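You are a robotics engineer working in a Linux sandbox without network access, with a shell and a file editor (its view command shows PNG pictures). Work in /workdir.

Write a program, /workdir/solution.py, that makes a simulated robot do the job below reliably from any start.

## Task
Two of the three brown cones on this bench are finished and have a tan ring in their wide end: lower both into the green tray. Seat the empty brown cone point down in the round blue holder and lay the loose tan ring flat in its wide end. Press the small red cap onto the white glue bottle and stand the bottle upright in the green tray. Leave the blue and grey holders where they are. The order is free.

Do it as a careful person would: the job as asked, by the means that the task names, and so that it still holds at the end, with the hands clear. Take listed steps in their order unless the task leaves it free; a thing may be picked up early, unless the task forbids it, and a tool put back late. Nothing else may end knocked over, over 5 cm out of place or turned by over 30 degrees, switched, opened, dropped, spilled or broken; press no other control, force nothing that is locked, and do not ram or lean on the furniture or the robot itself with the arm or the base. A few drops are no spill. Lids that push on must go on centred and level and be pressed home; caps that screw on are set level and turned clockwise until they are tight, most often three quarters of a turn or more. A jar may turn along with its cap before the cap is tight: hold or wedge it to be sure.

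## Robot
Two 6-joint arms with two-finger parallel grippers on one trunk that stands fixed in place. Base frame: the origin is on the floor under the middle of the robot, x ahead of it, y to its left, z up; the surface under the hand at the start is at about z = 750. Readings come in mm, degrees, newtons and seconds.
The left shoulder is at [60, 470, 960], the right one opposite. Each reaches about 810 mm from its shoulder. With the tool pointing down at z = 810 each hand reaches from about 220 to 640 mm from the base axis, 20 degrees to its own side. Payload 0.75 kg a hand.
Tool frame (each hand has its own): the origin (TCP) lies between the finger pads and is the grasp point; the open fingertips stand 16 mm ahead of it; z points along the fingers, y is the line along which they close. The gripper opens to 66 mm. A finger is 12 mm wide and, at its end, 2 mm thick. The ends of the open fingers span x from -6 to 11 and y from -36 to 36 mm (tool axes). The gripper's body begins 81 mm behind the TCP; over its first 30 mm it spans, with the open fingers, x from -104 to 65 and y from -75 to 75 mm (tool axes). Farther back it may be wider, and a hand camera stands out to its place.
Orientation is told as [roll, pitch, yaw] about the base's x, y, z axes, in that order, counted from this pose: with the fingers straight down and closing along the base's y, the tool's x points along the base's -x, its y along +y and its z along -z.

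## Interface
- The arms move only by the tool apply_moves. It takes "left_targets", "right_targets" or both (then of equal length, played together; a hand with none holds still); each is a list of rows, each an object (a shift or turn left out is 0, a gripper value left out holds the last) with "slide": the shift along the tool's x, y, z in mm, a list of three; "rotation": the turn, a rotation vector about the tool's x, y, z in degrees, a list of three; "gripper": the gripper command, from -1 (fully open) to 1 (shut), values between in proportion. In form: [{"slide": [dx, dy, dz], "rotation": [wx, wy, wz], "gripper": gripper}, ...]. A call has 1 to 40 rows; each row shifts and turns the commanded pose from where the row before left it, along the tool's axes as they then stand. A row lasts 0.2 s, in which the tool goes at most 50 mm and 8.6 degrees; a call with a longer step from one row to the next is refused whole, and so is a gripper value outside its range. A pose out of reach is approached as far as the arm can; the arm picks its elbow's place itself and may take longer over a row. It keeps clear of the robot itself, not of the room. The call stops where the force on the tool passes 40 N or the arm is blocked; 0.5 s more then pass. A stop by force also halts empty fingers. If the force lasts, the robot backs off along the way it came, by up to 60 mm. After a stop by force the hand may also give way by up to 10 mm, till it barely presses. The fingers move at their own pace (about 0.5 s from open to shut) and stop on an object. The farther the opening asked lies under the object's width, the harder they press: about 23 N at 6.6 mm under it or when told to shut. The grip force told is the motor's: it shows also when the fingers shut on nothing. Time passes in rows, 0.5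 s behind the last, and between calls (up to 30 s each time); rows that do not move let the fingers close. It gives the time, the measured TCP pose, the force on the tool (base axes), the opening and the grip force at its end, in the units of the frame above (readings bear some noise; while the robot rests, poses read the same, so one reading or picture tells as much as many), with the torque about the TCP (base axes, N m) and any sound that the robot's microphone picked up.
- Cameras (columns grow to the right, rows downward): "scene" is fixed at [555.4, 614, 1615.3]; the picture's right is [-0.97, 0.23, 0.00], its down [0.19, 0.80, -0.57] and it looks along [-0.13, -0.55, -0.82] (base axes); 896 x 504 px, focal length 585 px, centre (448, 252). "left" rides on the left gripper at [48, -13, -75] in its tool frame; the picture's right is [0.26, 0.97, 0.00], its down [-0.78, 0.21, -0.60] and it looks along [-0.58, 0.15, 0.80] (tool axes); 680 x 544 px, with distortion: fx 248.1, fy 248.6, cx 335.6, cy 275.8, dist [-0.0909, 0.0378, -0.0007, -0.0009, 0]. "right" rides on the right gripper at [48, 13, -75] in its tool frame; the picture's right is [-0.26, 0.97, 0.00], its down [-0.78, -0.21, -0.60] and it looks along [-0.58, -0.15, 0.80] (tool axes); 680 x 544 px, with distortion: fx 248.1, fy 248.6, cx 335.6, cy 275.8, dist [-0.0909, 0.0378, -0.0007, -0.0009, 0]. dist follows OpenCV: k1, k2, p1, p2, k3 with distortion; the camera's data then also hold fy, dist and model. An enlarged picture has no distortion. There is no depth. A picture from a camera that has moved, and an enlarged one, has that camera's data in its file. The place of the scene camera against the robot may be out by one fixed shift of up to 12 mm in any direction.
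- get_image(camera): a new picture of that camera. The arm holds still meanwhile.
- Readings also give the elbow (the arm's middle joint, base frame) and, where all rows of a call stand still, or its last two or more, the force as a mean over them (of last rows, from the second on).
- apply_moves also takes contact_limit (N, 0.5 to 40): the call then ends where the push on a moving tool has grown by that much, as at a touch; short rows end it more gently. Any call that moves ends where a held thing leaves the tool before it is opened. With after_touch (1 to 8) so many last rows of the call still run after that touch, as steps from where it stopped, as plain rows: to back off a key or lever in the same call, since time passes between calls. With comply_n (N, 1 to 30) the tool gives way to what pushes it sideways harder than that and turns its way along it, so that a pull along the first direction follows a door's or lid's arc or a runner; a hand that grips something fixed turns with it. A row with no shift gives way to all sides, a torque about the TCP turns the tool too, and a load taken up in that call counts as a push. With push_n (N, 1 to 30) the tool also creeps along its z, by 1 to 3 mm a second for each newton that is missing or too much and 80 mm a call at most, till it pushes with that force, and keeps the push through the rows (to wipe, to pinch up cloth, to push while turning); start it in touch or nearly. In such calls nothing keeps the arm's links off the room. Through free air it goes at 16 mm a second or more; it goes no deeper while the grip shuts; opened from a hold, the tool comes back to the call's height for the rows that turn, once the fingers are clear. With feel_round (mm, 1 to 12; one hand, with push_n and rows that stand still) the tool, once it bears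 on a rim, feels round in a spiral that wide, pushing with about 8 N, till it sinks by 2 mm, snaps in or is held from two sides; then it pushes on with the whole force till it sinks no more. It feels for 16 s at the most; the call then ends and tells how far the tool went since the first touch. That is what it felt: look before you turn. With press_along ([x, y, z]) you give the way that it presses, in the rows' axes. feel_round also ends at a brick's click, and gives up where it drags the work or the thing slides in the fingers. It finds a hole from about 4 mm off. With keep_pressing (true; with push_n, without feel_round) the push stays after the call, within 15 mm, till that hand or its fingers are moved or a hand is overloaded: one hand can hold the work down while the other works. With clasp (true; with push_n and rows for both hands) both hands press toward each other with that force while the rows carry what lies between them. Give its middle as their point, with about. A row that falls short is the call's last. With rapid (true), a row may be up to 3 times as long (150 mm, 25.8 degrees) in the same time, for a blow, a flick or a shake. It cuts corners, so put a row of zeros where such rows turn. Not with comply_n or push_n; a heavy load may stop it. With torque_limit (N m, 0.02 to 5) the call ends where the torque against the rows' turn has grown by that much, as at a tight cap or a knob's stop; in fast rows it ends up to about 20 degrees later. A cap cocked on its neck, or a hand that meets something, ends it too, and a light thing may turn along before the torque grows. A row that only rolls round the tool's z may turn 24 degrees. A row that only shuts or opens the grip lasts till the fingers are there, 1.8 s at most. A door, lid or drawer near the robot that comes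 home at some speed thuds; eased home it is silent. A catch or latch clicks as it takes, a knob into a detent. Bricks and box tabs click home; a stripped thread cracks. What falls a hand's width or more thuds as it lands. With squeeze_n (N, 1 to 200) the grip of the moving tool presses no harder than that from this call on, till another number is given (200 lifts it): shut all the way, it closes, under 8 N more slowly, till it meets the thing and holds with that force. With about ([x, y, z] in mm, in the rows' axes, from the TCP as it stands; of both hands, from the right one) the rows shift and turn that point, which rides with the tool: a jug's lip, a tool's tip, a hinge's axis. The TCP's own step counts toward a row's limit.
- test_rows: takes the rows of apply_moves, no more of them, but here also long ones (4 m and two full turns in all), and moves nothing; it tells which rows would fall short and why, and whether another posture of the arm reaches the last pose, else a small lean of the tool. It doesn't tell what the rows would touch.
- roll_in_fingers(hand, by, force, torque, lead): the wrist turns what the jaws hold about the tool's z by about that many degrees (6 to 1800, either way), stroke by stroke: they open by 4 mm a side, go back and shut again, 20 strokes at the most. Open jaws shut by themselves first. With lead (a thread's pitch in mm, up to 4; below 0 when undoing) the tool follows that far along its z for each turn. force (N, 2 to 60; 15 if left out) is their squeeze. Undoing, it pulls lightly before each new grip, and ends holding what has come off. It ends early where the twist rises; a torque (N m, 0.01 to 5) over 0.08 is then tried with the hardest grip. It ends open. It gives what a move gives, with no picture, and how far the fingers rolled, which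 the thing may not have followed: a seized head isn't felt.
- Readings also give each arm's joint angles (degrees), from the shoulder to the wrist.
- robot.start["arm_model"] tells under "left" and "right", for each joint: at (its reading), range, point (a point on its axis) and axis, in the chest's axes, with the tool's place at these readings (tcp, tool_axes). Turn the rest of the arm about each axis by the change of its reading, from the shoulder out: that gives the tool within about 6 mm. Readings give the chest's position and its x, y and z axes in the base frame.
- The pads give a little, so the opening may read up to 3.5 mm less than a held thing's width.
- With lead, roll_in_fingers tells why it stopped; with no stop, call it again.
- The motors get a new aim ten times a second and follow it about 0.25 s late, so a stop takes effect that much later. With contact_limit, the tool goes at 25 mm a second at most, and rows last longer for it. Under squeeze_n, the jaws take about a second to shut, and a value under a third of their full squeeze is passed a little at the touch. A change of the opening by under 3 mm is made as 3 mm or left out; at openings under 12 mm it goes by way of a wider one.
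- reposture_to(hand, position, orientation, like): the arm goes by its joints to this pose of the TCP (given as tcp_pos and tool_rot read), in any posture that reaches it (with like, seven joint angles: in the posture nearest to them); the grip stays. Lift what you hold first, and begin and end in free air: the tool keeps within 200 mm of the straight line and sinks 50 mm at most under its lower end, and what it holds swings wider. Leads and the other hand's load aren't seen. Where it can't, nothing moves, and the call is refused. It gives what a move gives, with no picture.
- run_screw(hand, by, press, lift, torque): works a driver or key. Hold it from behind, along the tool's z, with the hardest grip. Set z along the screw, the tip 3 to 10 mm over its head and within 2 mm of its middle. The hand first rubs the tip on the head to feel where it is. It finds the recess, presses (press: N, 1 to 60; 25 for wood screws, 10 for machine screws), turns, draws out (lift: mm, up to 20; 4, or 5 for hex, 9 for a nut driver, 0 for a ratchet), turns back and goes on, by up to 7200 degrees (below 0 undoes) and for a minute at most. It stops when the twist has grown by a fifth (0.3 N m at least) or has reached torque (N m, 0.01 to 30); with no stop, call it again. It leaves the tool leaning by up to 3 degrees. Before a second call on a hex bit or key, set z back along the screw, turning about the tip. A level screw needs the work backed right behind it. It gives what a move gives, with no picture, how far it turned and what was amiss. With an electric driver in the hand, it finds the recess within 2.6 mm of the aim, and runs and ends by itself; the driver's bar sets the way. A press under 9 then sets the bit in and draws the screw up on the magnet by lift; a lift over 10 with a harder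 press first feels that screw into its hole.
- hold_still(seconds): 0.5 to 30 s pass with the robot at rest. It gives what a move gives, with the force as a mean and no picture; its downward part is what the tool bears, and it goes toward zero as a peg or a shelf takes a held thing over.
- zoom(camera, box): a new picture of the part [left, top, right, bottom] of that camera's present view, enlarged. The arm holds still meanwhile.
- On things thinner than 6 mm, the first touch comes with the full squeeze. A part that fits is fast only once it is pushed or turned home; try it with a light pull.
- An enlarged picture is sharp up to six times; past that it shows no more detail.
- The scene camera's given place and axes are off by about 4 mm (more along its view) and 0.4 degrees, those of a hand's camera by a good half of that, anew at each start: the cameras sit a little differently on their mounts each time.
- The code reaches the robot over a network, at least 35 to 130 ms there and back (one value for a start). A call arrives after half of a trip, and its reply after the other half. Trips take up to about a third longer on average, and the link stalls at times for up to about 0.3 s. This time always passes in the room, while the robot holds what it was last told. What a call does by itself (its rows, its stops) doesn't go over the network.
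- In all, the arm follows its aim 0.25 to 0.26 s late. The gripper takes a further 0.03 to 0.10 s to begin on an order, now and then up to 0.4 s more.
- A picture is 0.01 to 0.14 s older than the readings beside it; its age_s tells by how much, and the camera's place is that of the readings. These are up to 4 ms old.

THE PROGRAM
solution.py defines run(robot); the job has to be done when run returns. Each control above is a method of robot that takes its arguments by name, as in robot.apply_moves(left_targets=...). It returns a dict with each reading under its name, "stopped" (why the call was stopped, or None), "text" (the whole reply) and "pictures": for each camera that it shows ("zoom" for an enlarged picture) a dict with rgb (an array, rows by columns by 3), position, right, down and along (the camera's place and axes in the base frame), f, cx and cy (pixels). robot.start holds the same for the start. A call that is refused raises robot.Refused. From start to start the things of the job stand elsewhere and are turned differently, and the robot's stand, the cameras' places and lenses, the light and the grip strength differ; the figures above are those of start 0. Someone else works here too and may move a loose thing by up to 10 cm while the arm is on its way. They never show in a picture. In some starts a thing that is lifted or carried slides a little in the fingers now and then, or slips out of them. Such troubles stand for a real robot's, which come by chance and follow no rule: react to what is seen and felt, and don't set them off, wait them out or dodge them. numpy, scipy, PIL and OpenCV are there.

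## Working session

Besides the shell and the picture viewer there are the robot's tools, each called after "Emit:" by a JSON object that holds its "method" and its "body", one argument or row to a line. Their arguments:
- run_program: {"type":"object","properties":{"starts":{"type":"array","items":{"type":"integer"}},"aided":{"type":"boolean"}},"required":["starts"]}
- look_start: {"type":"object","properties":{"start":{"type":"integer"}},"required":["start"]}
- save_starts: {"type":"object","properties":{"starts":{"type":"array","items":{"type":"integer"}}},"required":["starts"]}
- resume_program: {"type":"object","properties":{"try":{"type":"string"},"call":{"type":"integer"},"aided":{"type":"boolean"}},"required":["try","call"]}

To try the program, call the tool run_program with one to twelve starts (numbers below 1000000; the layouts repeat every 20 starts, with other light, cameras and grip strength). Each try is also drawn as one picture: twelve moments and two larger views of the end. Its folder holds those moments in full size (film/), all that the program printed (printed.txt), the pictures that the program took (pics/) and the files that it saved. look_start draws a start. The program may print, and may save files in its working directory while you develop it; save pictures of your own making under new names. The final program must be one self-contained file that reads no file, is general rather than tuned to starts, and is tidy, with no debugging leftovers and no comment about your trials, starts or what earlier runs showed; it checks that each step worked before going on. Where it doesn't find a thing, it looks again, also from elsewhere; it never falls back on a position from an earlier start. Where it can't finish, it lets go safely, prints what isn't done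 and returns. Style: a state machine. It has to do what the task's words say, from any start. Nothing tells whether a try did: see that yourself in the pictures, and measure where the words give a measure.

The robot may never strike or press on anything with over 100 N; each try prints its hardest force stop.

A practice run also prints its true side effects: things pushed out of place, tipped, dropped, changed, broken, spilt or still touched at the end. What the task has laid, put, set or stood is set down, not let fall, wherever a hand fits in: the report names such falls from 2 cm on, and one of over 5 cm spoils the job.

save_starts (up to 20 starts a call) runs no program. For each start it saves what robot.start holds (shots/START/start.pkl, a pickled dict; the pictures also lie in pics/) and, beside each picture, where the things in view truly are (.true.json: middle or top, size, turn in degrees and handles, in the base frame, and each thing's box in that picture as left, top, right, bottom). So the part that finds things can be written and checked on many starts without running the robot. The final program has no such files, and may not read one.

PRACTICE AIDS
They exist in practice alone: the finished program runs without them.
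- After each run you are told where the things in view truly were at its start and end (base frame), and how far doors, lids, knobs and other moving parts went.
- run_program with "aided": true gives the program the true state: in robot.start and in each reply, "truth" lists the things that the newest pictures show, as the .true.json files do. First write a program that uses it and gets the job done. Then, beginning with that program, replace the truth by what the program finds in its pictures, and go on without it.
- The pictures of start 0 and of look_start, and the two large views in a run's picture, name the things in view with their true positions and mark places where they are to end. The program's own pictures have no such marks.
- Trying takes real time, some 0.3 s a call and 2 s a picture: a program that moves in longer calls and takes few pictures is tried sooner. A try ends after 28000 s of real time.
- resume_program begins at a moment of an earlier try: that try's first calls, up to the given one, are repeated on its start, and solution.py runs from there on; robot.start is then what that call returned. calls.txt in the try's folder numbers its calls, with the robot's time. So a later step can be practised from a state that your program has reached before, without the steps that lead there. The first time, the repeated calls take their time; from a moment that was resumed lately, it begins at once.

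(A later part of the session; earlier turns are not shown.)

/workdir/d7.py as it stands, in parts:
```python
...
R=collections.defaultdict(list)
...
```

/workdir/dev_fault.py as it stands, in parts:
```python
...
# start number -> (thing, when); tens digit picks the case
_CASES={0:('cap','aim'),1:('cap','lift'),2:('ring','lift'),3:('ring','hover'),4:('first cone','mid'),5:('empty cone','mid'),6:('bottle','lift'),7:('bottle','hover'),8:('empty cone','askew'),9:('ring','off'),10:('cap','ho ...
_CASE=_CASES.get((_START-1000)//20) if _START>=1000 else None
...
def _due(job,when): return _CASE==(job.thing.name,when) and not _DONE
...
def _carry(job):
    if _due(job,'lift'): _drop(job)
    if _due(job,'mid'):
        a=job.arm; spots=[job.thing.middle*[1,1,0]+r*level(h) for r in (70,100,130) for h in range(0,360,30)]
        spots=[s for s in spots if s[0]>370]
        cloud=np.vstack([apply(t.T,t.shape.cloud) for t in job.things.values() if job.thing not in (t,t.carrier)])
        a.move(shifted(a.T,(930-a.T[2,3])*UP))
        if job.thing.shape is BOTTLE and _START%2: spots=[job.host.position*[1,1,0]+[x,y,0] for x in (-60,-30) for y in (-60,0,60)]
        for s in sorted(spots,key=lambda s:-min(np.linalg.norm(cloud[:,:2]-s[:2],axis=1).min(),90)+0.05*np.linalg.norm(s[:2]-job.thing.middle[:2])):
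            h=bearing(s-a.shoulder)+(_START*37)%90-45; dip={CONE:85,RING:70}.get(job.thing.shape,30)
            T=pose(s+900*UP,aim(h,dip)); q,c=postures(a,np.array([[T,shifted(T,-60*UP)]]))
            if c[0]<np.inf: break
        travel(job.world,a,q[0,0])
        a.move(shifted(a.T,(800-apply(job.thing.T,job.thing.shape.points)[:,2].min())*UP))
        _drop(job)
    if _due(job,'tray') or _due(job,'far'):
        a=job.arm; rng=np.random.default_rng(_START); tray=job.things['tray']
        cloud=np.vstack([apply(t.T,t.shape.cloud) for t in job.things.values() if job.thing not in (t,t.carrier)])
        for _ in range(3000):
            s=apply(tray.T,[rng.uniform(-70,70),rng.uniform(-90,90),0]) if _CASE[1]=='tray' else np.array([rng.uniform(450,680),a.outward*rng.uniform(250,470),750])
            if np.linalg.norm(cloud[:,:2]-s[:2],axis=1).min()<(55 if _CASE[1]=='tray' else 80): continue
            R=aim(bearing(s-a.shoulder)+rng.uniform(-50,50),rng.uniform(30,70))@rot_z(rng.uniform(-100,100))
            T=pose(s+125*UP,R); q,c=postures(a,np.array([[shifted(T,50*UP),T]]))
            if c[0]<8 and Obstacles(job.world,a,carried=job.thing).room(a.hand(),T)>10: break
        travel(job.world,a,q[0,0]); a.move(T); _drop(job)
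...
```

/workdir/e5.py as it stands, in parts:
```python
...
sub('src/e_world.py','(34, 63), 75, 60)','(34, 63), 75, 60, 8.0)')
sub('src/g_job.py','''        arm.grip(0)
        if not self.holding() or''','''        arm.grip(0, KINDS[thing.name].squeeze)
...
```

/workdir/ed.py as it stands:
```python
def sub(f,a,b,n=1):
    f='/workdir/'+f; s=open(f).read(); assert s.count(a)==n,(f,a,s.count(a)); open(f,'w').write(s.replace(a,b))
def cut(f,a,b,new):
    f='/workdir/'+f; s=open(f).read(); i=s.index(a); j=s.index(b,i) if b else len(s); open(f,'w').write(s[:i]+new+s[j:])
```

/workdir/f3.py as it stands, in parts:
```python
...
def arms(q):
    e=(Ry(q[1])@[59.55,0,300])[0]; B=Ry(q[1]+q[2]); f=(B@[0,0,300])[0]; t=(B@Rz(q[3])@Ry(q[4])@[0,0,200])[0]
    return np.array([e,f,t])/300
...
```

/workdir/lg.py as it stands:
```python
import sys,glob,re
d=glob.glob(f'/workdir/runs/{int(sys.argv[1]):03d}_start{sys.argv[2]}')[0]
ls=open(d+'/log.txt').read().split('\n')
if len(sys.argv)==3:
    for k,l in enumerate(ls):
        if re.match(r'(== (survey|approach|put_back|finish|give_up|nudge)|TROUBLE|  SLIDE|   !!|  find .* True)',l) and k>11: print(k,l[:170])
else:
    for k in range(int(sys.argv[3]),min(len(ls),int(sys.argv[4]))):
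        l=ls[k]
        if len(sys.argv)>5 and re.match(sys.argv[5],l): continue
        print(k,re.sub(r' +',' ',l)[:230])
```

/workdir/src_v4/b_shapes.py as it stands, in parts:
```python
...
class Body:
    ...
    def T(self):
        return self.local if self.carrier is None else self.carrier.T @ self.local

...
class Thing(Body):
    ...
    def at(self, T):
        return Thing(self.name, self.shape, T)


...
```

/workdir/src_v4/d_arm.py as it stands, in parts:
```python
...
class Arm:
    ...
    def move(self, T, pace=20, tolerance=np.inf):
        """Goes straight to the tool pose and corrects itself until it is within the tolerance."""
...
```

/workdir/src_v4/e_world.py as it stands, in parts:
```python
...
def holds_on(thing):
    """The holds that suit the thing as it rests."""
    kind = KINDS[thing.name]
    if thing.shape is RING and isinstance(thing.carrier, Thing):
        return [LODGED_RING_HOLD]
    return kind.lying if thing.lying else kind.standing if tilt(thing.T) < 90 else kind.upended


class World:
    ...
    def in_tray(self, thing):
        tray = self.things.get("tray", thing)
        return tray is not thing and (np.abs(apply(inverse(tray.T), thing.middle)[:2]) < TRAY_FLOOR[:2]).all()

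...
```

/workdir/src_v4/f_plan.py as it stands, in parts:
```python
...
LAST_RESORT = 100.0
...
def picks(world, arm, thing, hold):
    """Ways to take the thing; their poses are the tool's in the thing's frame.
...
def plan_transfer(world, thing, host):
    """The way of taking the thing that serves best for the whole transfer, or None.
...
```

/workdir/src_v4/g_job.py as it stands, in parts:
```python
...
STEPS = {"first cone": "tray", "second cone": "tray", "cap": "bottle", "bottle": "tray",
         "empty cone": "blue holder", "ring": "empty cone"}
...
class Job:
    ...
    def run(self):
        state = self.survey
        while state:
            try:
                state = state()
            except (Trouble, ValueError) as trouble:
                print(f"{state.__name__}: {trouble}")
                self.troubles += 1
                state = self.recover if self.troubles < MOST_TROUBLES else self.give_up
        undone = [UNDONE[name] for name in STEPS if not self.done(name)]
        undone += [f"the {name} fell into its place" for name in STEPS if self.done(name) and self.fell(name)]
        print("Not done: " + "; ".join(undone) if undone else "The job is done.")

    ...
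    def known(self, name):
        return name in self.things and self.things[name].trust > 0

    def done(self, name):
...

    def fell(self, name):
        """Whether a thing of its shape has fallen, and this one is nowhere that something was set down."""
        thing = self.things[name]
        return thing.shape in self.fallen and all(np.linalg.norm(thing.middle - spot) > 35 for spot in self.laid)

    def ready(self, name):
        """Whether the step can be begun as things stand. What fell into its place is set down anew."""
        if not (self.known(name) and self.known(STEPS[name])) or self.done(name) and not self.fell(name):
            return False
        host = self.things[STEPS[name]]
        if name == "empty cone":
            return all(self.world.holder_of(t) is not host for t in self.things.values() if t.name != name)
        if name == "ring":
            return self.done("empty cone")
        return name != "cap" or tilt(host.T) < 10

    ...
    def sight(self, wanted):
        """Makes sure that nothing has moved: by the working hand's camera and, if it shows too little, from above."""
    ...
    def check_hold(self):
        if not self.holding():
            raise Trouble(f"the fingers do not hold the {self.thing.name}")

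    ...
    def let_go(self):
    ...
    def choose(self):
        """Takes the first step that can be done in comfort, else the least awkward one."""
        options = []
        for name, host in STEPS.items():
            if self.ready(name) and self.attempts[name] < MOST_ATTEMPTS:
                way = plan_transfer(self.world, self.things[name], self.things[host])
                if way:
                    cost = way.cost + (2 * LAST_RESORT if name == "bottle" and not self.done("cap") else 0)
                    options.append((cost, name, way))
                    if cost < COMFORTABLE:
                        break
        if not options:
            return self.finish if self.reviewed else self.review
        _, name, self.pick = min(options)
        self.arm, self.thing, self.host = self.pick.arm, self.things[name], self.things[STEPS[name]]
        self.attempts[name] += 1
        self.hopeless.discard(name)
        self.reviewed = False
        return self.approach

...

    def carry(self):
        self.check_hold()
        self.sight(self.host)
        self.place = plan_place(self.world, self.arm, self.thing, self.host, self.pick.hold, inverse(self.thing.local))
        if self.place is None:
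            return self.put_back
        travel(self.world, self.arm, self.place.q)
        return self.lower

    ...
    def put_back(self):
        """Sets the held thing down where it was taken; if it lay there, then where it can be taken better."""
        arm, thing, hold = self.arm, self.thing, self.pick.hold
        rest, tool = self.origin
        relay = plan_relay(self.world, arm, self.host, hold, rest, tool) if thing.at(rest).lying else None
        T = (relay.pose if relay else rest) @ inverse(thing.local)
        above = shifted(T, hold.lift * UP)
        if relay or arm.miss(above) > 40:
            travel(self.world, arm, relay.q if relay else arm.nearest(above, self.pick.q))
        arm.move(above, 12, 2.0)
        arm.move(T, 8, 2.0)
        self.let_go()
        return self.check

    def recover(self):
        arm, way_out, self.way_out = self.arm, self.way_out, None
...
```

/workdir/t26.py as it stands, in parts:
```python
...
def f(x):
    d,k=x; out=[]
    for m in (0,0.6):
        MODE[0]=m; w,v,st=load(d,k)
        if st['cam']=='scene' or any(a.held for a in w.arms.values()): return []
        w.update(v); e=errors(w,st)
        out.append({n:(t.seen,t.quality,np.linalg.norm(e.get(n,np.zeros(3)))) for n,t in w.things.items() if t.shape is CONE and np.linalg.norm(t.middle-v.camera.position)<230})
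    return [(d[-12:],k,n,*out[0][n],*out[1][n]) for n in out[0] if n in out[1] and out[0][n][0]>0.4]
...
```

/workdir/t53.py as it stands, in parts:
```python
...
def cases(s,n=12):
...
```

```bash
cd /workdir && cat t52.py; echo ------; cat t53.py; echo ------; cat t54.py; echo -----; cat build.py; cat ed.py
```

```text
"""ideal execution of the 20 layouts: plan costs"""
from rp import *
import multiprocessing as mp
def parkall(w):
    for a in w.arms.values():
        a.held=None; a.q=solutions(a.shoulder,pose(a.shoulder + 265 * level(-60 * a.outward) + 90 * UP, aim(-60 * a.outward, 85)))[0]; a.T=a.true(a.q); a.opening=66
def fresh(s):
    r=FakeRobot(); r.start=pickle.load(open(f'/workdir/shots/{s}/start.pkl','rb')); w=World(r); parkall(w)
    for n,t in truth_things(s).items(): w.things[n]=t
    return w
def one(s):
    w=fresh(s); out=[]; t0=time.time(); todo=['first cone','second cone','cap','bottle','empty cone']
    while todo:
        opts=[]
        for name in todo:
            if name=='bottle' and 'cap' in todo or name=='empty cone' and 'first cone' in todo: continue
            way=plan_transfer(w,w.things[name],w.things[STEPS[name]])
            if way:
                opts.append((way.cost,name,way))
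                if way.cost<COMFORTABLE: break
        if not opts: out.append(('STUCK',0,0,0,0,0)); break
        _,name,way=min(opts); todo.remove(name); t=w.things[name]; host=w.things[STEPS[name]]
        if name=='cap': w.perch(t); continue
        g=closed_on(t,way.hold,t.T@way.pose); p=plan_place(w,way.arm,t,host,way.hold,g)
        T=host.T@p.pose; tips=apply(T@g,box((0,9),(-34,34),(16.3,)))[:,2].min()-754
        if name!='bottle': out.append((name,way.cost,np.degrees(np.arcsin(-g[2,2])),np.degrees(np.arcsin(-(T@g)[2,2])),apply(T,CONE_CENTROID*UP)[2]-754,tips))
        t.local=T; w.settle(t)
    return s,out,time.time()-t0
if __name__=='__main__':
    with mp.Pool(2) as p: R=p.map(one,range(20))
    for s,o,t in R: print(s,' | '.join('%s %.1f dip %.0f>%.0f h%.0f tips %.0f'%(n[:3],*x) for n,*x in o),'%.0fs'%t)
------
"""coverage of cones that came to rest in the tray, often against a wall"""
from t52 import *
def cases(s,n=12):
    rng=np.random.default_rng(s); w=fresh(s); tray=w.things['tray']; t=w.things['second cone']; t.handled=True
    if s%2:
        f=w.things['first cone']; way=plan_transfer(w,f,tray)
        if way: p=plan_place(w,way.arm,f,tray,way.hold,closed_on(f,way.hold,f.T@way.pose)); f.local=tray.T@p.pose; w.settle(f)
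    cloud=cKDTree(np.vstack([apply(o.T,o.shape.cloud) for o in w.apart_from(t) if o is not tray])); k=0
    def over(T): return (np.abs(apply(inverse(tray.T)@T,CONE.points))[:,:2]-TRAY_FLOOR[:2]-1).max()
    while k<n:
        p=tray.position+[rng.normal()*60-35,rng.normal()*70,4]; h=rng.uniform(0,360); mode=rng.random()
        if mode<0.25: h=rng.integers(4)*90+rng.choice([-20.1,20.1])
        T=shifted(resting(CONE,CONE_LYING,[h])[0],p)
        if over(T)>40: continue
        d=unit((tray.position-p)*[1,1,0])
        for _ in range(60):
            if over(T)<=0: break
            T=shifted(T,d)
        if over(T)>0: continue
        if mode<0.55:
            d=level(round(h/90)*90+90*np.sign(wrap(h,90))*-1) if mode<0.25 else level(rng.uniform(0,360))
            for m in range(70):
                if over(shifted(T,d))>0: break
                T=shifted(T,d)
            else: continue
        if cloud.query(apply(T,CONE.cloud))[0].min()<3: continue
        t.carrier=None; t.local=T; k+=1
        yield w,t,tray,-over(T)
def one(s):
    out=[]
    for w,t,tray,gap in cases(s):
        way=plan_transfer(w,t,tray); out.append((s,gap,*(t.middle-tray.position)[:2],bearing(t.T[:3,2]),way.cost if way else np.inf,min(np.linalg.norm((t.middle-a.shoulder)[:2]) for a in w.arms.values())))
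    return out
def report(R):
    c=R[:,5]; wall=R[:,1]<3
    for n,m in (('all',c==c),('wall',wall),('free',~wall),('near<640',R[:,6]<640),('640-700',(R[:,6]>=640)&(R[:,6]<700)),('far',R[:,6]>=700)):
        print(n,m.sum(),'<40: %.2f  <100: %.2f  any: %.2f'%tuple((c[m]<x).mean() for x in (40,100,1e9)))
if __name__=='__main__':
    if len(sys.argv)>1: exec(open(sys.argv[1]).read())
    t0=time.time()
    with mp.Pool(2) as p: R=np.array(sum(p.map(one,range(20)),[]))
    report(R); np.save('cov.npy',R); print(time.time()-t0)
------
from rp import *
d=glob.glob(f'/workdir/runs/{int(sys.argv[1]):03d}_start{sys.argv[2]}')[0]; k=int(sys.argv[3]); w,v,st=load(d,k); t=w.things[sys.argv[4]]; tray=w.things['tray']
print(t.middle,bearing(t.T[:3,2]),tilt(t.T),[np.linalg.norm((t.middle-a.shoulder)[:2]).round() for a in w.arms.values()], np.abs(apply(inverse(tray.T)@t.T,CONE.points)).max(0))
for hold in holds_on(t):
  T,c=grips_on(t,hold)
  for a in w.arms.values():
    runs=np.stack([backed(T,hold.standoff),backed(T,37),T,shifted(T,60*UP)],1); q,aw=postures(a,runs); print(hold.opening,a.side,np.isfinite(aw).sum())
    around=Obstacles(w,a,[t]); lifting=Obstacles(w,a,[t],t); jaws = Part(*(apply(blade.local, blade.shape.points) for blade in a.blades(hold.opening)))
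    rows=[(min(jaws.gap(apply(inverse(T[i]),around.beside.data),10),around.room(a.hand(hold.opening),T[i])),i) for i in np.flatnonzero(np.isfinite(aw)&(T[:,2,2]<-0.2))]
    for g,i in sorted(rows)[::-1][:3]:
        print('  %d cost %.1f dip %.0f head %.0f'%(i,c[i]+aw[i],np.degrees(np.arcsin(-T[i,2,2])),bearing(T[i,:3,2])),'room %.1f'%g,'load %.1f'%lifting.room(load_of(w,t,closed_on(t,hold,T[i])),T[i]),[round(float(around.room([s],T[i])),1) for s in a.hand(hold.opening)])
-----
import sys,glob,ast
dev=sys.argv[1:] 
src='\n\n\n'.join(open(f).read().strip('\n') for f in sorted(glob.glob('/workdir/src/[a-y]_*.py')))
src=src.rstrip('\n')+'\n'
if dev:
    src="import os\nos.environ['OPENBLAS_NUM_THREADS']='1'\n"+src+'\n'+open('/workdir/watchdog.txt').read().replace('LIMIT',dev[0])+''.join(open(f).read() for f in dev[1:])
ast.parse(src); open('/workdir/solution.py','w').write(src); print(len(src.split('\n')),'lines')
def sub(f,a,b,n=1):
    f='/workdir/'+f; s=open(f).read(); assert s.count(a)==n,(f,a,s.count(a)); open(f,'w').write(s.replace(a,b))
def cut(f,a,b,new):
    f='/workdir/'+f; s=open(f).read(); i=s.index(a); j=s.index(b,i) if b else len(s); open(f,'w').write(s[:i]+new+s[j:])
```

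```bash
cd /workdir && cat > t61.py <<'E'
"""fallen cone in the tray beside a laid one: coverage with and without the laid one, and whether the laid one can be taken"""
from t53 import *
def one(s):
    out=[]
    for w,t,tray,gap in cases(2*(s//2)+1 if 0 else s,10):
        way=plan_transfer(w,t,tray); f=w.things['first cone']; c=way.cost if way else np.inf; c2=c; c3=0
        if s%2 and c>=100:
            way3=plan_transfer(w,f,tray); c3=way3.cost if way3 else np.inf
            del w.things['first cone']; way=plan_transfer(w,t,tray); c2=way.cost if way else np.inf; w.things['first cone']=f
        out.append((s,gap,c,c2,c3,min(np.linalg.norm((t.middle-a.shoulder)[:2]) for a in w.arms.values()),np.linalg.norm(t.middle-f.middle)))
    return out
if __name__=='__main__':
    t0=time.time()
    with mp.Pool(2) as p: R=np.array(sum(p.map(one,range(20)),[]))
    np.set_printoptions(precision=1,suppress=True,linewidth=200)
    odd=R[:,0]%2==1
    print('alone any',(R[~odd,2]<1e9).mean(),'<100',(R[~odd,2]<100).mean())
    print('beside any',(R[odd,2]<1e9).mean(),'<100',(R[odd,2]<100).mean(),'cleared any',(R[odd,3]<1e9).mean(),(R[odd,3]<100).mean())
    print(R[R[:,2]>=100]); print(time.time()-t0)
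E
head -30 rp.py; OPENBLAS_NUM_THREADS=1 python t61.py
```

```text
from lib import *
import types,copy
class FakeRobot:
    Refused=Exception
    def __init__(s): s.start=pickle.load(open('/workdir/shots/0/start.pkl','rb'))
_W={}
def whites(d):
    if d not in _W:
        e=[x for x in sorted(glob.glob('/workdir/runs/*_'+d.split('_')[-1])) if os.path.exists(x+'/pics/000_scene.png')][0]
        _W[d]={c:bench_colour(np.ascontiguousarray(cv2.imread(f'{e}/pics/000_{c}.png')[...,::-1])) for c in ('scene','left','right')}
    return _W[d]
_BASE=[]
def load(d,k):
    """World and view as they were before look k."""
    st=pickle.load(open(f'{d}/s{k:03d}.pkl','rb'))
    if not _BASE: _BASE.append(FakeRobot())
    w=World.__new__(World); w.robot=_BASE[0]; w.belief=Belief(); w.things={}; w.sounds=[]; w.viewpoints=set()
    w.arms={h:Arm(w.robot,h,Belief(),w.sounds) for h in ('left','right')}
    w.scene=Body(st['scene']); w.white=whites(d)
    for h,a in w.arms.items():
        x=st['arms'][h]; a.belief=w.belief; a.q=x['q']; a.errors=x['errors']; a.opening=x['opening']; a.T=a.true(a.q); a.camera.local=x['camera']
    for n,x in st['things'].items():
        t=w.things[n]=Thing(n,KINDS[n].shape,x['local']); t.witnesses=dict(x.get('wit') or {}) or x.get('wit') or {'a':x.get('trust',0),'b':x.get('trust',0)}
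    def ref(r): return None if r is None else w.scene if r[0]=='scene' else w.arms[r[1]].camera if r[0]=='camera' else w.arms[r[1]] if r[0]=='arm' else w.things[r[1]]
    for n,x in st['things'].items(): w.things[n].carrier=ref(x['carrier'])
    for h,a in w.arms.items(): a.held=w.things.get(st['arms'][h]['held'])
    w.belief.covariance=st['cov']; w.belief.spans={ref(o):slice(a,b) for o,a,b in st['spans']}
    pic=dict(st['meta']); pic['rgb']=np.ascontiguousarray(cv2.imread(f'{d}/s{k:03d}.png')[...,::-1])
    return w,w.view(st['cam'],pic),st
TN={'brown':('finished cone','brown cone'),'tan':('tan ring',),'red':('glue bottle cap',),'white':('glue bottle',),'green':('green packing tray',),'blue':('cone holder',),'grey':('cone holder',)}
alone any 0.87 <100 0.87
beside any 0.81 <100 0.8 cleared any 0.82 0.82
[[  0.    0.    inf   inf   0.  723.2 316.2]
 [  0.    0.4   inf   inf   0.  770.6 359.1]
 [  1.    0.5   inf   inf  20.6 559.6 138. ]
 [  1.    0.5   inf   inf  19.1 745.6 123.8]
 [  1.    0.6   inf   inf  19.1 712.1 135.2]
 [  4.    0.    inf   inf   0.  592.4 185.4]
 [  5.    0.2   inf   inf  21.7 609.3 127.9]
 [  6.    0.1   inf   inf   0.  679.3 337.8]
 [  7.    0.6   inf   inf  17.9 751.3 100.4]
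 [  7.    0.3   inf   inf  17.9 725.8 108.5]
 [  8.    0.6   inf   inf   0.  736.  241.7]
 [  8.    0.    inf   inf   0.  692.6 367.4]
 [  9.    0.7   inf   inf   inf 705.3 192.7]
 [ 10.    0.5   inf   inf   0.  647.4 249.5]
 [ 11.    0.8   inf   inf  20.6 590.6 120.3]
 [ 11.    0.1   inf   inf  20.6 607.3 116.8]
 [ 12.    0.5   inf   inf   0.  589.5 181.9]
 [ 13.   19.1   inf   inf  20.4 728.4  58.3]
 [ 13.    0.7   inf   inf  19.9 751.9 121.8]
 [ 13.    0.5   inf   inf  19.9 751.4 119.5]
 [ 13.    0.7   inf   inf  19.9 776.8 154.2]
 [ 14.    0.7   inf   inf   0.  665.6 343.8]
 [ 14.    0.3   inf   inf   0.  584.4 177.9]
 [ 14.   56.3   inf   inf   0.  702.8 286.5]
 [ 15.    0.3   inf   inf  19.5 750.9  85.9]
 [ 15.    0.6 122.1  24.   19.5 768.1  96.4]
 [ 16.    0.6   inf   inf   0.  709.  219.9]
 [ 16.    0.5   inf   inf   0.  540.1 231.3]
 [ 17.    0.6   inf  19.9  19.5 753.2 116.9]
 [ 19.   16.3   inf   inf  20.3 744.2  62.8]
 [ 19.    0.7   inf   inf  20.3 743.2  66.4]
 [ 19.    0.9   inf   inf  20.2 644.8 134. ]
 [ 19.   33.2   inf   inf  20.4 724.1  77.4]]
248.44254231452942
```

```bash
cd /workdir && python - <<'E'
from ed import *
f='src/g_job.py'
sub(f,'''        undone += [f"the {name} fell into its place" for name in STEPS if self.done(name) and self.fell(name)]
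''','''        undone += [f"the {name} fell into its place" for name in self.strays()]
''')
cut(f,'    def fell(self, name):','        host = self.things[STEPS[name]]\n        if name == "empty cone":\n            return all','''    def strays(self):
        """The things that may have fallen into their place: one of their shape fell, and none was set down there."""
        return [name for name in STEPS if self.done(name) and self.things[name].shape in self.fallen
                and all(np.linalg.norm(self.things[name].middle - spot) > 35 for spot in self.laid)]

    def premature(self, name):
        """Whether the step had better wait: the bottle for its cap, the tray's load for what has fallen in."""
        crowds = STEPS[name] == "tray" and not self.done(name) and self.strays()
        return crowds or name == "bottle" and not self.done("cap")

    def ready(self, name):
        """Whether the step can be begun as things stand. What fell into its place is set down anew."""
        if not (self.known(name) and self.known(STEPS[name])) or self.done(name) and name not in self.strays():
            return False
''')
sub(f,'''(2 * LAST_RESORT if name == "bottle" and not self.done("cap") else 0)''','''(2 * LAST_RESORT if self.premature(name) else 0)''')
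sub(f,'''    def carry(self):
        self.check_hold()
        self.sight(self.host)
''','''    def carry(self):
        """Takes the thing to its host, or out of the tray to make room for the hand at another that fell in."""
        self.check_hold()
        self.sight(self.host)
        if self.strays() and self.world.in_tray(self.thing.at(self.origin[0])):
            return self.put_back
''')
E
grep -n "fell(\|strays\|premature" src/*.py dev_*.py; sed -n '/^class Thing/,/^def /p' src/*.py | head -70
```

```text
src/d_arm.py:229:        the load, and what the tool still strays from the vertical through T is corrected.
src/g_job.py:46:        undone += [f"the {name} fell into its place" for name in self.strays()]
src/g_job.py:67:    def strays(self):
src/g_job.py:72:    def premature(self, name):
src/g_job.py:74:        crowds = STEPS[name] == "tray" and not self.done(name) and self.strays()
src/g_job.py:79:        if not (self.known(name) and self.known(STEPS[name])) or self.done(name) and name not in self.strays():
src/g_job.py:191:                    cost = way.cost + (2 * LAST_RESORT if self.premature(name) else 0)
src/g_job.py:252:        if self.strays() and self.world.in_tray(self.thing.at(self.origin[0])):
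class Thing(Body):
    """A shape at a pose.

    seen is the share of its outline in the last view and quality how well that fitted. witnesses
    tells, for each viewpoint, how well the pose was borne out from there.
    """

    def __init__(self, name, shape, local, carrier=None):
        super().__init__(local, carrier)
        self.name, self.shape, self.centre = name, shape, shape.centre
        self.seen, self.quality, self.witnesses = 0.0, 0.0, {}
        self.handled, self.tan_seen = False, []

    @property
    def trust(self):
        """Over 0 if the pose is likely right; it takes two witnesses to reach 1."""
        return sum(min(weight, 0.9) for weight in self.witnesses.values())

    @property
    def lying(self):
        return 30 < tilt(self.T) < 150

    @property
    def may_lean(self):
        """A lying cone can come to rest on an edge, propped by something."""
        return self.shape is CONE and self.lying

    def at(self, T):
        return Thing(self.name, self.shape, T)


class Belief:
    """One covariance for the errors of all cameras, arms and things."""

    def __init__(self):
        self.covariance = np.zeros((0, 0))
        self.spans = {}

    def restart(self, owner, slack):
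        if owner not in self.spans:
            self.spans[owner] = slice(len(self.covariance), len(self.covariance) + len(slack))
            self.covariance = np.pad(self.covariance, (0, len(slack)))
        self.covariance[self.spans[owner], :] = self.covariance[:, self.spans[owner]] = 0
        self.loosen(owner, slack)

    def loosen(self, owner, slack):
        self.covariance[self.spans[owner], self.spans[owner]] += np.diag(np.square(slack) + 1e-6)

    def levers(self, body):
        matrix = np.zeros((6, len(self.covariance)))
        for owner, part in body.levers().items():
            if owner in self.spans:
                matrix[:, self.spans[owner]] = part
        return matrix

    def correct(self, step):
        for owner, span in self.spans.items():
            owner.correct(step[span])
# ---------------------------------------------------------------- vision

# For log(red / green), log(blue / green) and log brightness, all against the bench top: the range
# of each colour, and how far outside it the likeness has fallen to a half.
COLOURS = {
    "brown": ((0.16, 0.45, 0.10), (-0.30, 0.08, 0.15), (-3.2, -0.9, 0.35)),
    "tan": ((0.10, 0.30, 0.06), (-0.45, -0.14, 0.06), (-1.9, -0.1, 0.3)),
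    "blue": ((-0.60, -0.17, 0.10), (0.24, 0.70, 0.10), (-2.2, -0.2, 0.4)),
    "green": ((-0.90, -0.30, 0.14), (-0.42, -0.08, 0.10), (-0.45, 0.1, 0.5)),
    "red": ((0.75, 2.00, 0.25), (-0.45, 0.15, 0.20), (-3.4, -0.6, 0.4)),
    "grey": ((-0.17, 0.00, 0.08), (-0.04, 0.12, 0.06), (-1.6, -0.25, 0.3)),
    "white": ((-0.20, 0.05, 0.15), (-0.10, 0.12, 0.10), (-1.1, 0.3, 0.3)),
```

```bash
cd /workdir && python - <<'E'
from ed import *
f='src/g_job.py'
sub(f,'''        arm.move(T, 8, 2.0)
        self.let_go()
        return self.check
''','''        arm.move(T, 8, 2.0)
        self.let_go()
        self.laid.append(thing.middle)
        return self.check
''')
f='dev_fault.py'
sub(f,"27:('bottle','host')}","27:('bottle','host'),28:('second cone','both')}")
sub(f,"if _due(job,'tray') or _due(job,'far'):\n","if _due(job,'tray') or _due(job,'far') or _due(job,'both'):\n        if _CASE[1]=='both': job.laid.clear()\n")
sub(f,"if _CASE[1]=='tray' else np.array","if _CASE[1]!='far' else np.array")
sub(f,"(55 if _CASE[1]=='tray' else 80)","(55 if _CASE[1]!='far' else 80)")
E
python build.py 2400 dev_log.py dev_fault.py
```

```text
2255 lines
```

Emit:
{"method": "run_program", "body": {
  "starts": [120,1560,1563,1566,1571,1577]
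}}

```text
start 120: the program ran to its end; ended at 333 s after 191 calls; force stops 0; side effects: none; picture: runs/044_start120/film.png
truly, at the start (base frame, mm): finished cone middle [405.0, 243.0, 804.0], turned -90.0 degrees; green packing tray middle [620.0, 93.0, 775.0], turned -90.0 degrees; finished cone middle [450.0, -97.0, 804.0], turned -90.0 degrees; brown cone middle [636.0, 342.0, 799.0], turned -152.0 degrees; blue cone holder top [405.0, 243.0, 755.0], turned -90.0 degrees; tan ring middle [374.0, 381.0, 758.0], turned -14.0 degrees; glue bottle middle [395.0, -4.0, 804.0], turned 101.0 degrees; green packing tray top [620.0, 93.0, 754.0], turned -90.0 degrees; cone holder middle [450.0, -97.0, 776.0], turned -90.0 degrees; glue bottle cap middle [400.0, -180.0, 767.0], turned -90.0 degrees; cone holder middle [405.0, 243.0, 776.0], turned -90.0 degrees; marker pen middle [700.0, -157.0, 759.0], turned -90.0 degrees
truly, at the end (base frame, mm): finished cone middle [596.0, 113.0, 772.0], turned -5.0 degrees; green packing tray middle [620.0, 93.0, 775.0], turned -90.0 degrees; finished cone middle [538.0, 129.0, 772.0], turned -171.0 degrees; brown cone middle [404.0, 244.0, 804.0], turned -150.0 degrees; blue cone holder top [404.0, 244.0, 755.0], turned -90.0 degrees; tan ring middle [404.0, 243.0, 845.0], turned -30.0 degrees; glue bottle middle [520.0, 54.0, 808.0], turned 130.0 degrees; green packing tray top [620.0, 93.0, 754.0], turned -90.0 degrees; cone holder middle [404.0, 244.0, 776.0], turned -90.0 degrees; cone holder middle [450.0, -97.0, 776.0], turned -90.0 degrees; glue bottle cap middle [520.0, 54.0, 849.0], turned -72.0 degrees
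The job is done.

start 1560: the program ran to its end; ended at 100 s after 51 calls; force stops 0; side effects: none; picture: runs/044_start1560/film.png
truly, at the start (base frame, mm): finished cone middle [405.0, 243.0, 804.0], turned -90.0 degrees; green packing tray middle [620.0, 93.0, 775.0], turned -90.0 degrees; finished cone middle [450.0, -97.0, 804.0], turned -90.0 degrees; brown cone middle [636.0, 342.0, 799.0], turned -152.0 degrees; blue cone holder top [405.0, 243.0, 755.0], turned -90.0 degrees; tan ring middle [374.0, 381.0, 758.0], turned -14.0 degrees; glue bottle middle [395.0, -4.0, 804.0], turned 101.0 degrees; green packing tray top [620.0, 93.0, 754.0], turned -90.0 degrees; cone holder middle [450.0, -97.0, 776.0], turned -90.0 degrees; glue bottle cap middle [400.0, -180.0, 767.0], turned -90.0 degrees; cone holder middle [405.0, 243.0, 776.0], turned -90.0 degrees; marker pen middle [700.0, -157.0, 759.0], turned -90.0 degrees
truly, at the end (base frame, mm): finished cone middle [600.0, 118.0, 772.0], turned -1.0 degrees; green packing tray middle [620.0, 93.0, 775.0], turned -90.0 degrees; finished cone middle [450.0, -97.0, 804.0], turned -90.0 degrees; brown cone middle [636.0, 342.0, 799.0], turned -152.0 degrees; blue cone holder top [405.0, 243.0, 755.0], turned -90.0 degrees; tan ring middle [374.0, 381.0, 758.0], turned -14.0 degrees; glue bottle middle [395.0, -4.0, 804.0], turned 101.0 degrees; green packing tray top [620.0, 93.0, 754.0], turned -90.0 degrees; cone holder middle [405.0, 243.0, 776.0], turned -90.0 degrees; glue bottle cap middle [400.0, -180.0, 767.0], turned -90.0 degrees; cone holder middle [450.0, -97.0, 776.0], turned -90.0 degrees
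Not done: a finished cone is not in the tray; the cap is not pressed onto the bottle; the bottle does not stand in the tray; the empty cone is not seated in the blue holder; the ring does not lie flat in its cone

start 1563: the program ran to its end; ended at 320 s after 152 calls; force stops 0; side effects: finished cone was dropped, not set down; picture: runs/044_start1563/film.png
truly, at the start (base frame, mm): finished cone middle [405.0, 16.0, 804.0], turned -90.0 degrees; green packing tray middle [620.0, -134.0, 775.0], turned -90.0 degrees; finished cone middle [450.0, -324.0, 804.0], turned -90.0 degrees; brown cone middle [497.0, 139.0, 799.0], turned -68.0 degrees; blue cone holder top [405.0, 16.0, 755.0], turned -90.0 degrees; tan ring middle [384.0, 232.0, 758.0], turned 37.0 degrees; glue bottle middle [400.0, -219.0, 804.0], turned -179.0 degrees; green packing tray top [620.0, -134.0, 754.0], turned -90.0 degrees; cone holder middle [405.0, 16.0, 776.0], turned -90.0 degrees; glue bottle cap middle [400.0, -80.0, 767.0], turned -90.0 degrees; cone holder middle [450.0, -324.0, 776.0], turned -90.0 degrees
truly, at the end (base frame, mm): finished cone middle [564.0, -175.0, 772.0], turned -118.0 degrees; green packing tray middle [620.0, -134.0, 775.0], turned -90.0 degrees; finished cone middle [681.0, -223.0, 772.0], turned 117.0 degrees; brown cone middle [497.0, 139.0, 799.0], turned -68.0 degrees; blue cone holder top [404.0, 14.0, 755.0], turned -90.0 degrees; tan ring middle [384.0, 232.0, 758.0], turned 37.0 degrees; glue bottle middle [400.0, -219.0, 804.0], turned -179.0 degrees; green packing tray top [620.0, -134.0, 754.0], turned -90.0 degrees; glue bottle cap middle [400.0, -80.0, 767.0], turned -90.0 degrees; cone holder middle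 [449.0, -324.0, 776.0], turned -90.0 degrees; cone holder middle [404.0, 14.0, 776.0], turned -90.0 degrees
truly, parts that move: drill chuck turns from 0 (shut) to 360 (open) degrees: 0 at the start, 0 to 0 on the way, 0 at the end
approach: the grey holder has moved
carry: stopped: slipped (injected)
Not done: the cap is not pressed onto the bottle; the bottle does not stand in the tray; the empty cone is not seated in the blue holder; the ring does not lie flat in its cone; the second cone fell into its place

start 1566: the program ran to its end; ended at 315 s after 167 calls; force stops 0; side effects: none; picture: runs/044_start1566/film.png
truly, at the start (base frame, mm): finished cone middle [405.0, 82.0, 804.0], turned -90.0 degrees; green packing tray middle [620.0, -53.0, 775.0], turned 93.0 degrees; finished cone middle [450.0, -258.0, 804.0], turned -90.0 degrees; brown cone middle [623.0, 177.0, 799.0], turned -112.0 degrees; blue cone holder top [405.0, 82.0, 755.0], turned -90.0 degrees; tan ring middle [422.0, 302.0, 758.0], turned 133.0 degrees; glue bottle middle [384.0, -118.0, 804.0], turned -94.0 degrees; green packing tray top [620.0, -53.0, 754.0], turned 93.0 degrees; glue bottle cap middle [400.0, -180.0, 767.0], turned -90.0 degrees; cone holder middle [405.0, 82.0, 776.0], turned -90.0 degrees; cone holder middle [450.0, -258.0, 776.0], turned -90.0 degrees; marker pen middle [700.0, -318.0, 759.0], turned -90.0 degrees
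truly, at the end (base frame, mm): finished cone middle [652.0, -37.0, 772.0], turned 137.0 degrees; green packing tray middle [620.0, -53.0, 775.0], turned 93.0 degrees; finished cone middle [549.0, -109.0, 772.0], turned 109.0 degrees; brown cone middle [623.0, 177.0, 799.0], turned -112.0 degrees; blue cone holder top [405.0, 82.0, 755.0], turned -90.0 degrees; tan ring middle [422.0, 302.0, 758.0], turned 133.0 degrees; glue bottle middle [384.0, -118.0, 804.0], turned -94.0 degrees; green packing tray top [620.0, -53.0, 754.0], turned 93.0 degrees; glue bottle cap middle [400.0, -180.0, 767.0], turned -90.0 degrees; cone holder middle [405.0, 82.0, 776.0], turned -90.0 degrees; cone holder middle [449.0, -258.0, 776.0], turned -90.0 degrees
carry: stopped: slipped (injected)
Not done: the cap is not pressed onto the bottle; the bottle does not stand in the tray; the empty cone is not seated in the blue holder; the ring does not lie flat in its cone

start 1571: the program ran to its end; ended at 386 s after 156 calls; force stops 0; side effects: none; picture: runs/044_start1571/film.png
truly, at the start (base frame, mm): finished cone middle [355.0, 147.0, 804.0], turned -90.0 degrees; green packing tray middle [570.0, -3.0, 775.0], turned -90.0 degrees; finished cone middle [400.0, -193.0, 804.0], turned -90.0 degrees; brown cone middle [543.0, 250.0, 799.0], turned -45.0 degrees; blue cone holder top [355.0, 147.0, 755.0], turned -90.0 degrees; tan ring middle [460.0, 373.0, 758.0], turned -15.0 degrees; glue bottle middle [329.0, -59.0, 804.0], turned -147.0 degrees; green packing tray top [570.0, -3.0, 754.0], turned -90.0 degrees; cone holder middle [355.0, 147.0, 776.0], turned -90.0 degrees; cone holder middle [400.0, -193.0, 776.0], turned -90.0 degrees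; glue bottle cap middle [350.0, 70.0, 767.0], turned -90.0 degrees; marker pen middle [650.0, -253.0, 759.0], turned -90.0 degrees
truly, at the end (base frame, mm): finished cone middle [495.0, 36.0, 772.0], turned 44.0 degrees; green packing tray middle [570.0, -3.0, 775.0], turned -90.0 degrees; finished cone middle [549.0, -28.0, 772.0], turned 180.0 degrees; brown cone middle [543.0, 250.0, 799.0], turned -45.0 degrees; blue cone holder top [353.0, 147.0, 755.0], turned -90.0 degrees; tan ring middle [460.0, 373.0, 758.0], turned -15.0 degrees; glue bottle middle [329.0, -59.0, 804.0], turned -147.0 degrees; green packing tray top [570.0, -3.0, 754.0], turned -90.0 degrees; cone holder middle [353.0, 147.0, 776.0], turned -90.0 degrees; cone holder middle [400.0, -193.0, 776.0], turned -90.0 degrees; glue bottle cap middle [350.0, 70.0, 767.0], turned -90.0 degrees
truly, parts that move: drill quill slides from 0 (shut) to 46 (open) mm: -0 at the start, -0 to -0 on the way, -0 at the end; drill chuck turns from 0 (shut) to 360 (open) degrees: 0 at the start, 0 to 0 on the way, 0 at the end
carry: stopped: slipped (injected)
Not done: the cap is not pressed onto the bottle; the bottle does not stand in the tray; the empty cone is not seated in the blue holder; the ring does not lie flat in its cone

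start 1577: the program ran to its end; ended at 384 s after 166 calls; force stops 0; side effects: none; picture: runs/044_start1577/film.png
truly, at the start (base frame, mm): finished cone middle [355.0, 166.0, 804.0], turned -90.0 degrees; green packing tray middle [570.0, 16.0, 775.0], turned -90.0 degrees; finished cone middle [400.0, -174.0, 804.0], turned -90.0 degrees; brown cone middle [630.0, 207.0, 799.0], turned -105.0 degrees; blue cone holder top [355.0, 166.0, 755.0], turned -90.0 degrees; tan ring middle [518.0, 274.0, 758.0], turned 171.0 degrees; glue bottle middle [362.0, -62.0, 804.0], turned 133.0 degrees; green packing tray top [570.0, 16.0, 754.0], turned -90.0 degrees; cone holder middle [400.0, -174.0, 776.0], turned -90.0 degrees; cone holder middle [355.0, 166.0, 776.0], turned -90.0 degrees; glue bottle cap middle [350.0, 70.0, 767.0], turned -90.0 degrees; marker pen middle [650.0, -234.0, 759.0], turned -90.0 degrees
truly, at the end (base frame, mm): finished cone middle [511.0, 56.0, 772.0], turned 120.0 degrees; green packing tray middle [570.0, 16.0, 775.0], turned -90.0 degrees; finished cone middle [563.0, -36.0, 772.0], turned 45.0 degrees; brown cone middle [630.0, 207.0, 799.0], turned -105.0 degrees; blue cone holder top [355.0, 166.0, 755.0], turned -90.0 degrees; tan ring middle [518.0, 274.0, 758.0], turned 171.0 degrees; glue bottle middle [362.0, -62.0, 804.0], turned 133.0 degrees; green packing tray top [570.0, 16.0, 754.0], turned -90.0 degrees; cone holder middle [355.0, 166.0, 776.0], turned -90.0 degrees; cone holder middle [399.0, -174.0, 776.0], turned -90.0 degrees; glue bottle cap middle [350.0, 70.0, 767.0], turned -90.0 degrees
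carry: stopped: slipped (injected)
approach: the first cone has moved
Not done: the cap is not pressed onto the bottle; the bottle does not stand in the tray; the empty cone is not seated in the blue holder; the ring does not lie flat in its cone
```

```bash
cd /workdir && for s in 120 1560 1563 1566 1571 1577; do echo "--- $s"; grep -a "way \|TROUBLE\|put_back\|FAULT" runs/044_start$s/log.txt | cut -c1-110; done; python lg.py 44 1563 | tail -12
```

```text
--- 120
   way first cone left 6.8  [-39.  16. 160.  -9. -61.  -6.]
   way first cone left 5.5  [ -32.   44.   66.    1.   38. -119.]
   way cap right 2.4  [ 34.  19. 112.  19.  36. -55.]
   way cap right 0.1  [54. 34. 70. -0. 57. -8.]
   way bottle right 9.4  [ 75.  35.  85. -56.  57. 102.]
   way bottle right 7.2  [ 55.  48.  57. -34.  34.  45.]
   way empty cone left 3.2  [  1.  32. 117.  50. -41. -32.]
   way empty cone left 1.0  [-36.  10. 147.  -8. -41.  -2.]
   way ring left 2.6  [-16.  12. 123.   1.  46.  -8.]
   way ring left 0.1  [-33.  17.  97.   0.  67. -10.]
   way second cone left 50.8  [-69.  46.  90. -63. -41.  36.]
   way second cone left 34.7  [-35.  46.  59.  -2.  61.  59.]
--- 1560
   way first cone left 8.0  [-40.   9. 159. -13. -48.  -1.]
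   way first cone left 4.3  [ -33.   47.   62.    6.   44. -120.]
--- 1563
   way first cone right 10.8  [ 68.  29. 112.  73. -35. -37.]
   way first cone right 5.3  [  31.   47.   61.   15.   46. -122.]
   way second cone right 9.4  [  3.  17. 157. -21. -59.   6.]
TROUBLE the grey holder has moved
   way second cone right 9.3  [  2.  16. 157. -21. -58.   7.]
FAULT ('second cone', 'both')
   way first cone right 19.4 RIM [ 42.  40.  73. -21.  49.  34.]
   way first cone right 5.3  [  31.   47.   61.   15.   46. -122.]
== put_back first cone call 112 t 213.2 real 281
   way first cone right 13.2  [-4. 37. 79. 28. 67. 84.]
   way first cone right 1.9  [  32.   42.   69.   -6.   54. -138.]
--- 1566
   way first cone right 13.9  [ 75.  41.  96.  65. -40. -49.]
   way first cone right 10.0  [  41.   57.   43.    8.   52. -144.]
   way second cone right 10.6  [ 31.  18. 154.  -8. -57.  -3.]
FAULT ('second cone', 'both')
   way second cone right 23.6  [ 40.  41.  74. -15.  34. -23.]
   way second cone right 10.0  [  41.   57.   43.    8.   52. -144.]
== put_back second cone call 86 t 158.4 real 211
   way first cone right 22.8 RIM [ 51.  40.  79. -41.  26. 155.]
   way first cone right 3.4 RIM [ 44.  51.  55. -33.  35.  55.]
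   way second cone right 17.2  [15. 35. 83. -8. 43.  0.]
   way second cone right 7.3  [ 38.  50.  54.  -4.  58. -14.]
--- 1571
   way first cone left 8.8  [-13.  25. 133.  88. -65. -25.]
   way first cone left 6.3  [ -44.   48.   60.   10.   40. -131.]
   way second cone right 13.1  [  4.  28. 124. -99. -68.  33.]
FAULT ('second cone', 'both')
   way first cone left 19.8 RIM [-34.  41.  72. -27.  45.  30.]
   way first cone left 6.3  [ -44.   48.   60.   10.   40. -131.]
== put_back first cone call 87 t 186.2 real 244
   way second cone right 23.9 RIM [ 28.  48.  58.  33.  73. 155.]
   way second cone right 1.5 RIM [  35.   40.   71.   26.   38. -152.]
   way first cone left 19.7  [-24.  15. 115. -13.  51. -74.]
   way first cone left 8.9  [ -41.   46.   60.  -13.   58. -140.]
--- 1577
   way first cone left 8.2  [-10.  25. 134.  90. -65. -25.]
   way first cone left 5.9  [ -43.   45.   65.   12.   38. -131.]
   way second cone right 13.8  [  4.  29. 122. -93. -64.  30.]
FAULT ('second cone', 'both')
   way first cone left 21.8  [ -50.   47.   61.   26.   52. -153.]
TROUBLE the first cone has moved
   way first cone left 21.5  [ -50.   48.   58.   26.   54. -156.]
   way first cone left 5.9  [ -43.   45.   65.   12.   38. -131.]
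== put_back first cone call 96 t 207.5 real 273
   way second cone left 20.6 RIM [-44.  43.  71. -16.  27. -69.]
   way second cone left 2.7 RIM [-45.  45.  61.  -1.  33. -90.]
   way first cone left 16.4  [-33.  20. 106.  11.  58.  51.]
   way first cone left 5.5  [-49.  48.  57.  17.  62. 124.]
90   find grey holder True 0.1s 0.61 [ 446.  -321.8  774.9] 
93 TROUBLE the grey holder has moved
97 == survey second cone call 62 t 121.1 real 160
102 == approach second cone call 68 t 132.6 real 173
123 == survey second cone call 88 t 170.2 real 220
125   find second cone True 1.9s 0.90 [ 698.2 -187.1  778.7] 
128   find second cone True 0.6s 0.84 [ 676.1 -221.3  773.2] 
136 == approach first cone call 96 t 184.4 real 248
154 == put_back first cone call 112 t 213.2 real 281
164 == approach first cone call 118 t 239.3 real 333
204 == survey first cone call 150 t 316.9 real 450
207 == finish first cone call 152 t 320.4 real 455
```

View /workdir/runs/044_start1563/film.png

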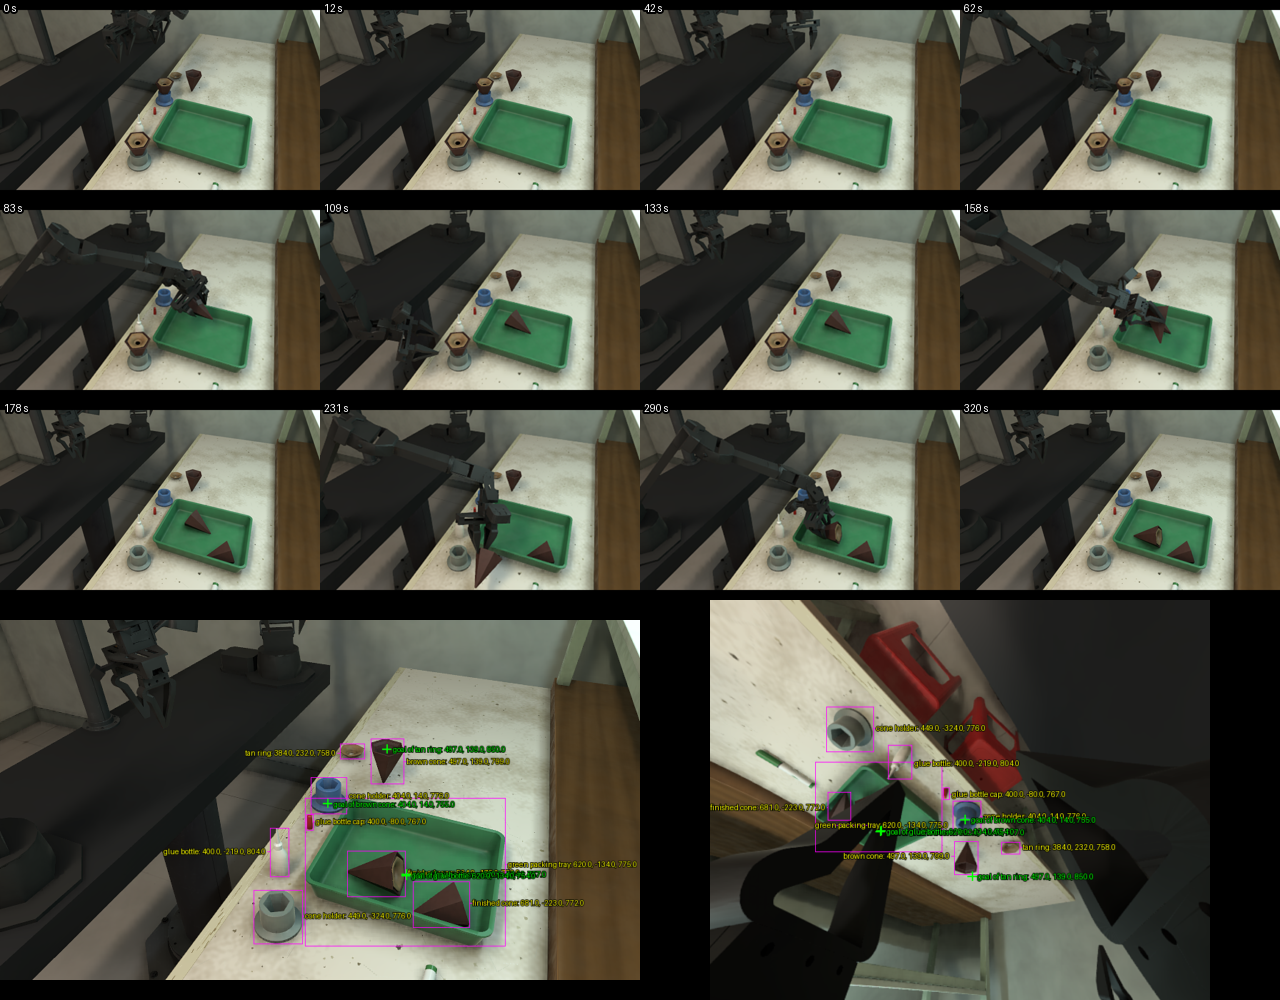

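```bash
cd /workdir && cat > t62.py <<'E'
"""uncovered tray drops: save them"""
from t53 import *
def one(s):
    out=[]
    for w,t,tray,gap in cases(s,10):
        if not any(next(picks(w,a,t,h),None) for a in w.arms.values() for h in holds_on(t)):
            out.append((s,t.T.copy(),w.things['first cone'].T.copy()))
    return out
if __name__=='__main__':
    t0=time.time()
    with mp.Pool(2) as p: R=sum(p.map(one,range(20)),[])
    pickle.dump(R,open('uncov.pkl','wb')); print(len(R),time.time()-t0)
E
OPENBLAS_NUM_THREADS=1 python t62.py; sed -n '/^CONE = /,/^TRAY = /p;/^TRAY/p' src/b_shapes.py | head -60; grep -n "^PALM\|^WRIST\|^BLADE\|^KNUCK" -A3 src/b_shapes.py | head -40
```

```text
32 15.654362678527832
TRAY_FLOOR = np.array([114.0, 139.0, 4.0])
CONE = Shape("brown", [Part(loop(2.3, 0, 6), loop(39.9, 97.4, 6))], hollow=Part(loop(15, 40, 6), loop(37, 97.4, 6)))
RING = Shape("tan", [Part(RING_RIM, RING_RIM - 1.5 * UP, loop(16, 0))], hole=(loop(7.7, 0), loop(7.7, 2.5)))
CAP = Shape("red", [Part(loop(6.15, 0), loop(6.0, 12), loop(4.8, 31.2), loop(3.1, 33.5))])
BOTTLE = Shape("white", [
    Part(rounded(15.3, 9.5, 9, 0), rounded(16.8, 11, 10.5, 3), rounded(16.8, 11, 10.5, 42),
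         rounded(15.3, 9.8, 9.5, 52), loop(6.8, 61, 16)),
    Part(loop(7.6, 63, 16), loop(7.6, 72, 16), loop(3.8, 77, 16)),
    Part(loop(3.8, 77, 12), loop(1.2, 108, 12))])
TRAY = Shape("green", [Part(rounded(129.8, 154.8, 20, 49.2), rounded(129.8, 154.8, 20, 44.9)),
TRAY = Shape("green", [Part(rounded(129.8, 154.8, 20, 49.2), rounded(129.8, 154.8, 20, 44.9)),
142:BLADE_POINTS = np.vstack([box((-0.7, 9.0), (0, 1.6), (16.3,)),
143-                          [[-16.5, 4.1, -30], [21.4, 4.1, -30], [17.6, 24, -30], [-8, 24, -30]]])
144:KNUCKLE_POINTS = np.vstack([[[-15.5, 3, -26], [21.5, 3, -26], [20, 24, -26], [20, 42, -36]],
145-                            box((31,), (3, 42), (-42,)), box((-26, 35), (3, 42), (-54, -81))])
146:BLADES = {side: Shape("black", [Part(BLADE_POINTS * [1, side, 1])]) for side in (1, -1)}
147:KNUCKLES = {side: Shape("black", [Part(KNUCKLE_POINTS * [1, side, 1])]) for side in (1, -1)}
148:PALM = Shape("black", [Part(box((-36, 15), (-75, 75), (-66, -125))),
149-                       Part(box((-106, -36), (-26, 26), (-72, -135)))])
150:WRIST = Shape("black", [Part(box((15, 68), (-40, 40), (-64, -111))),
151-                        Part(box((15, 36), (-75, 75), (-76, -125))),
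152-                        Part(box((-35, 35), (-45, 45), (-111, -235)))])
153-LINK = Shape("black", [Part(box((-45, 45), (-50, 50), (-40, 340)))])
```

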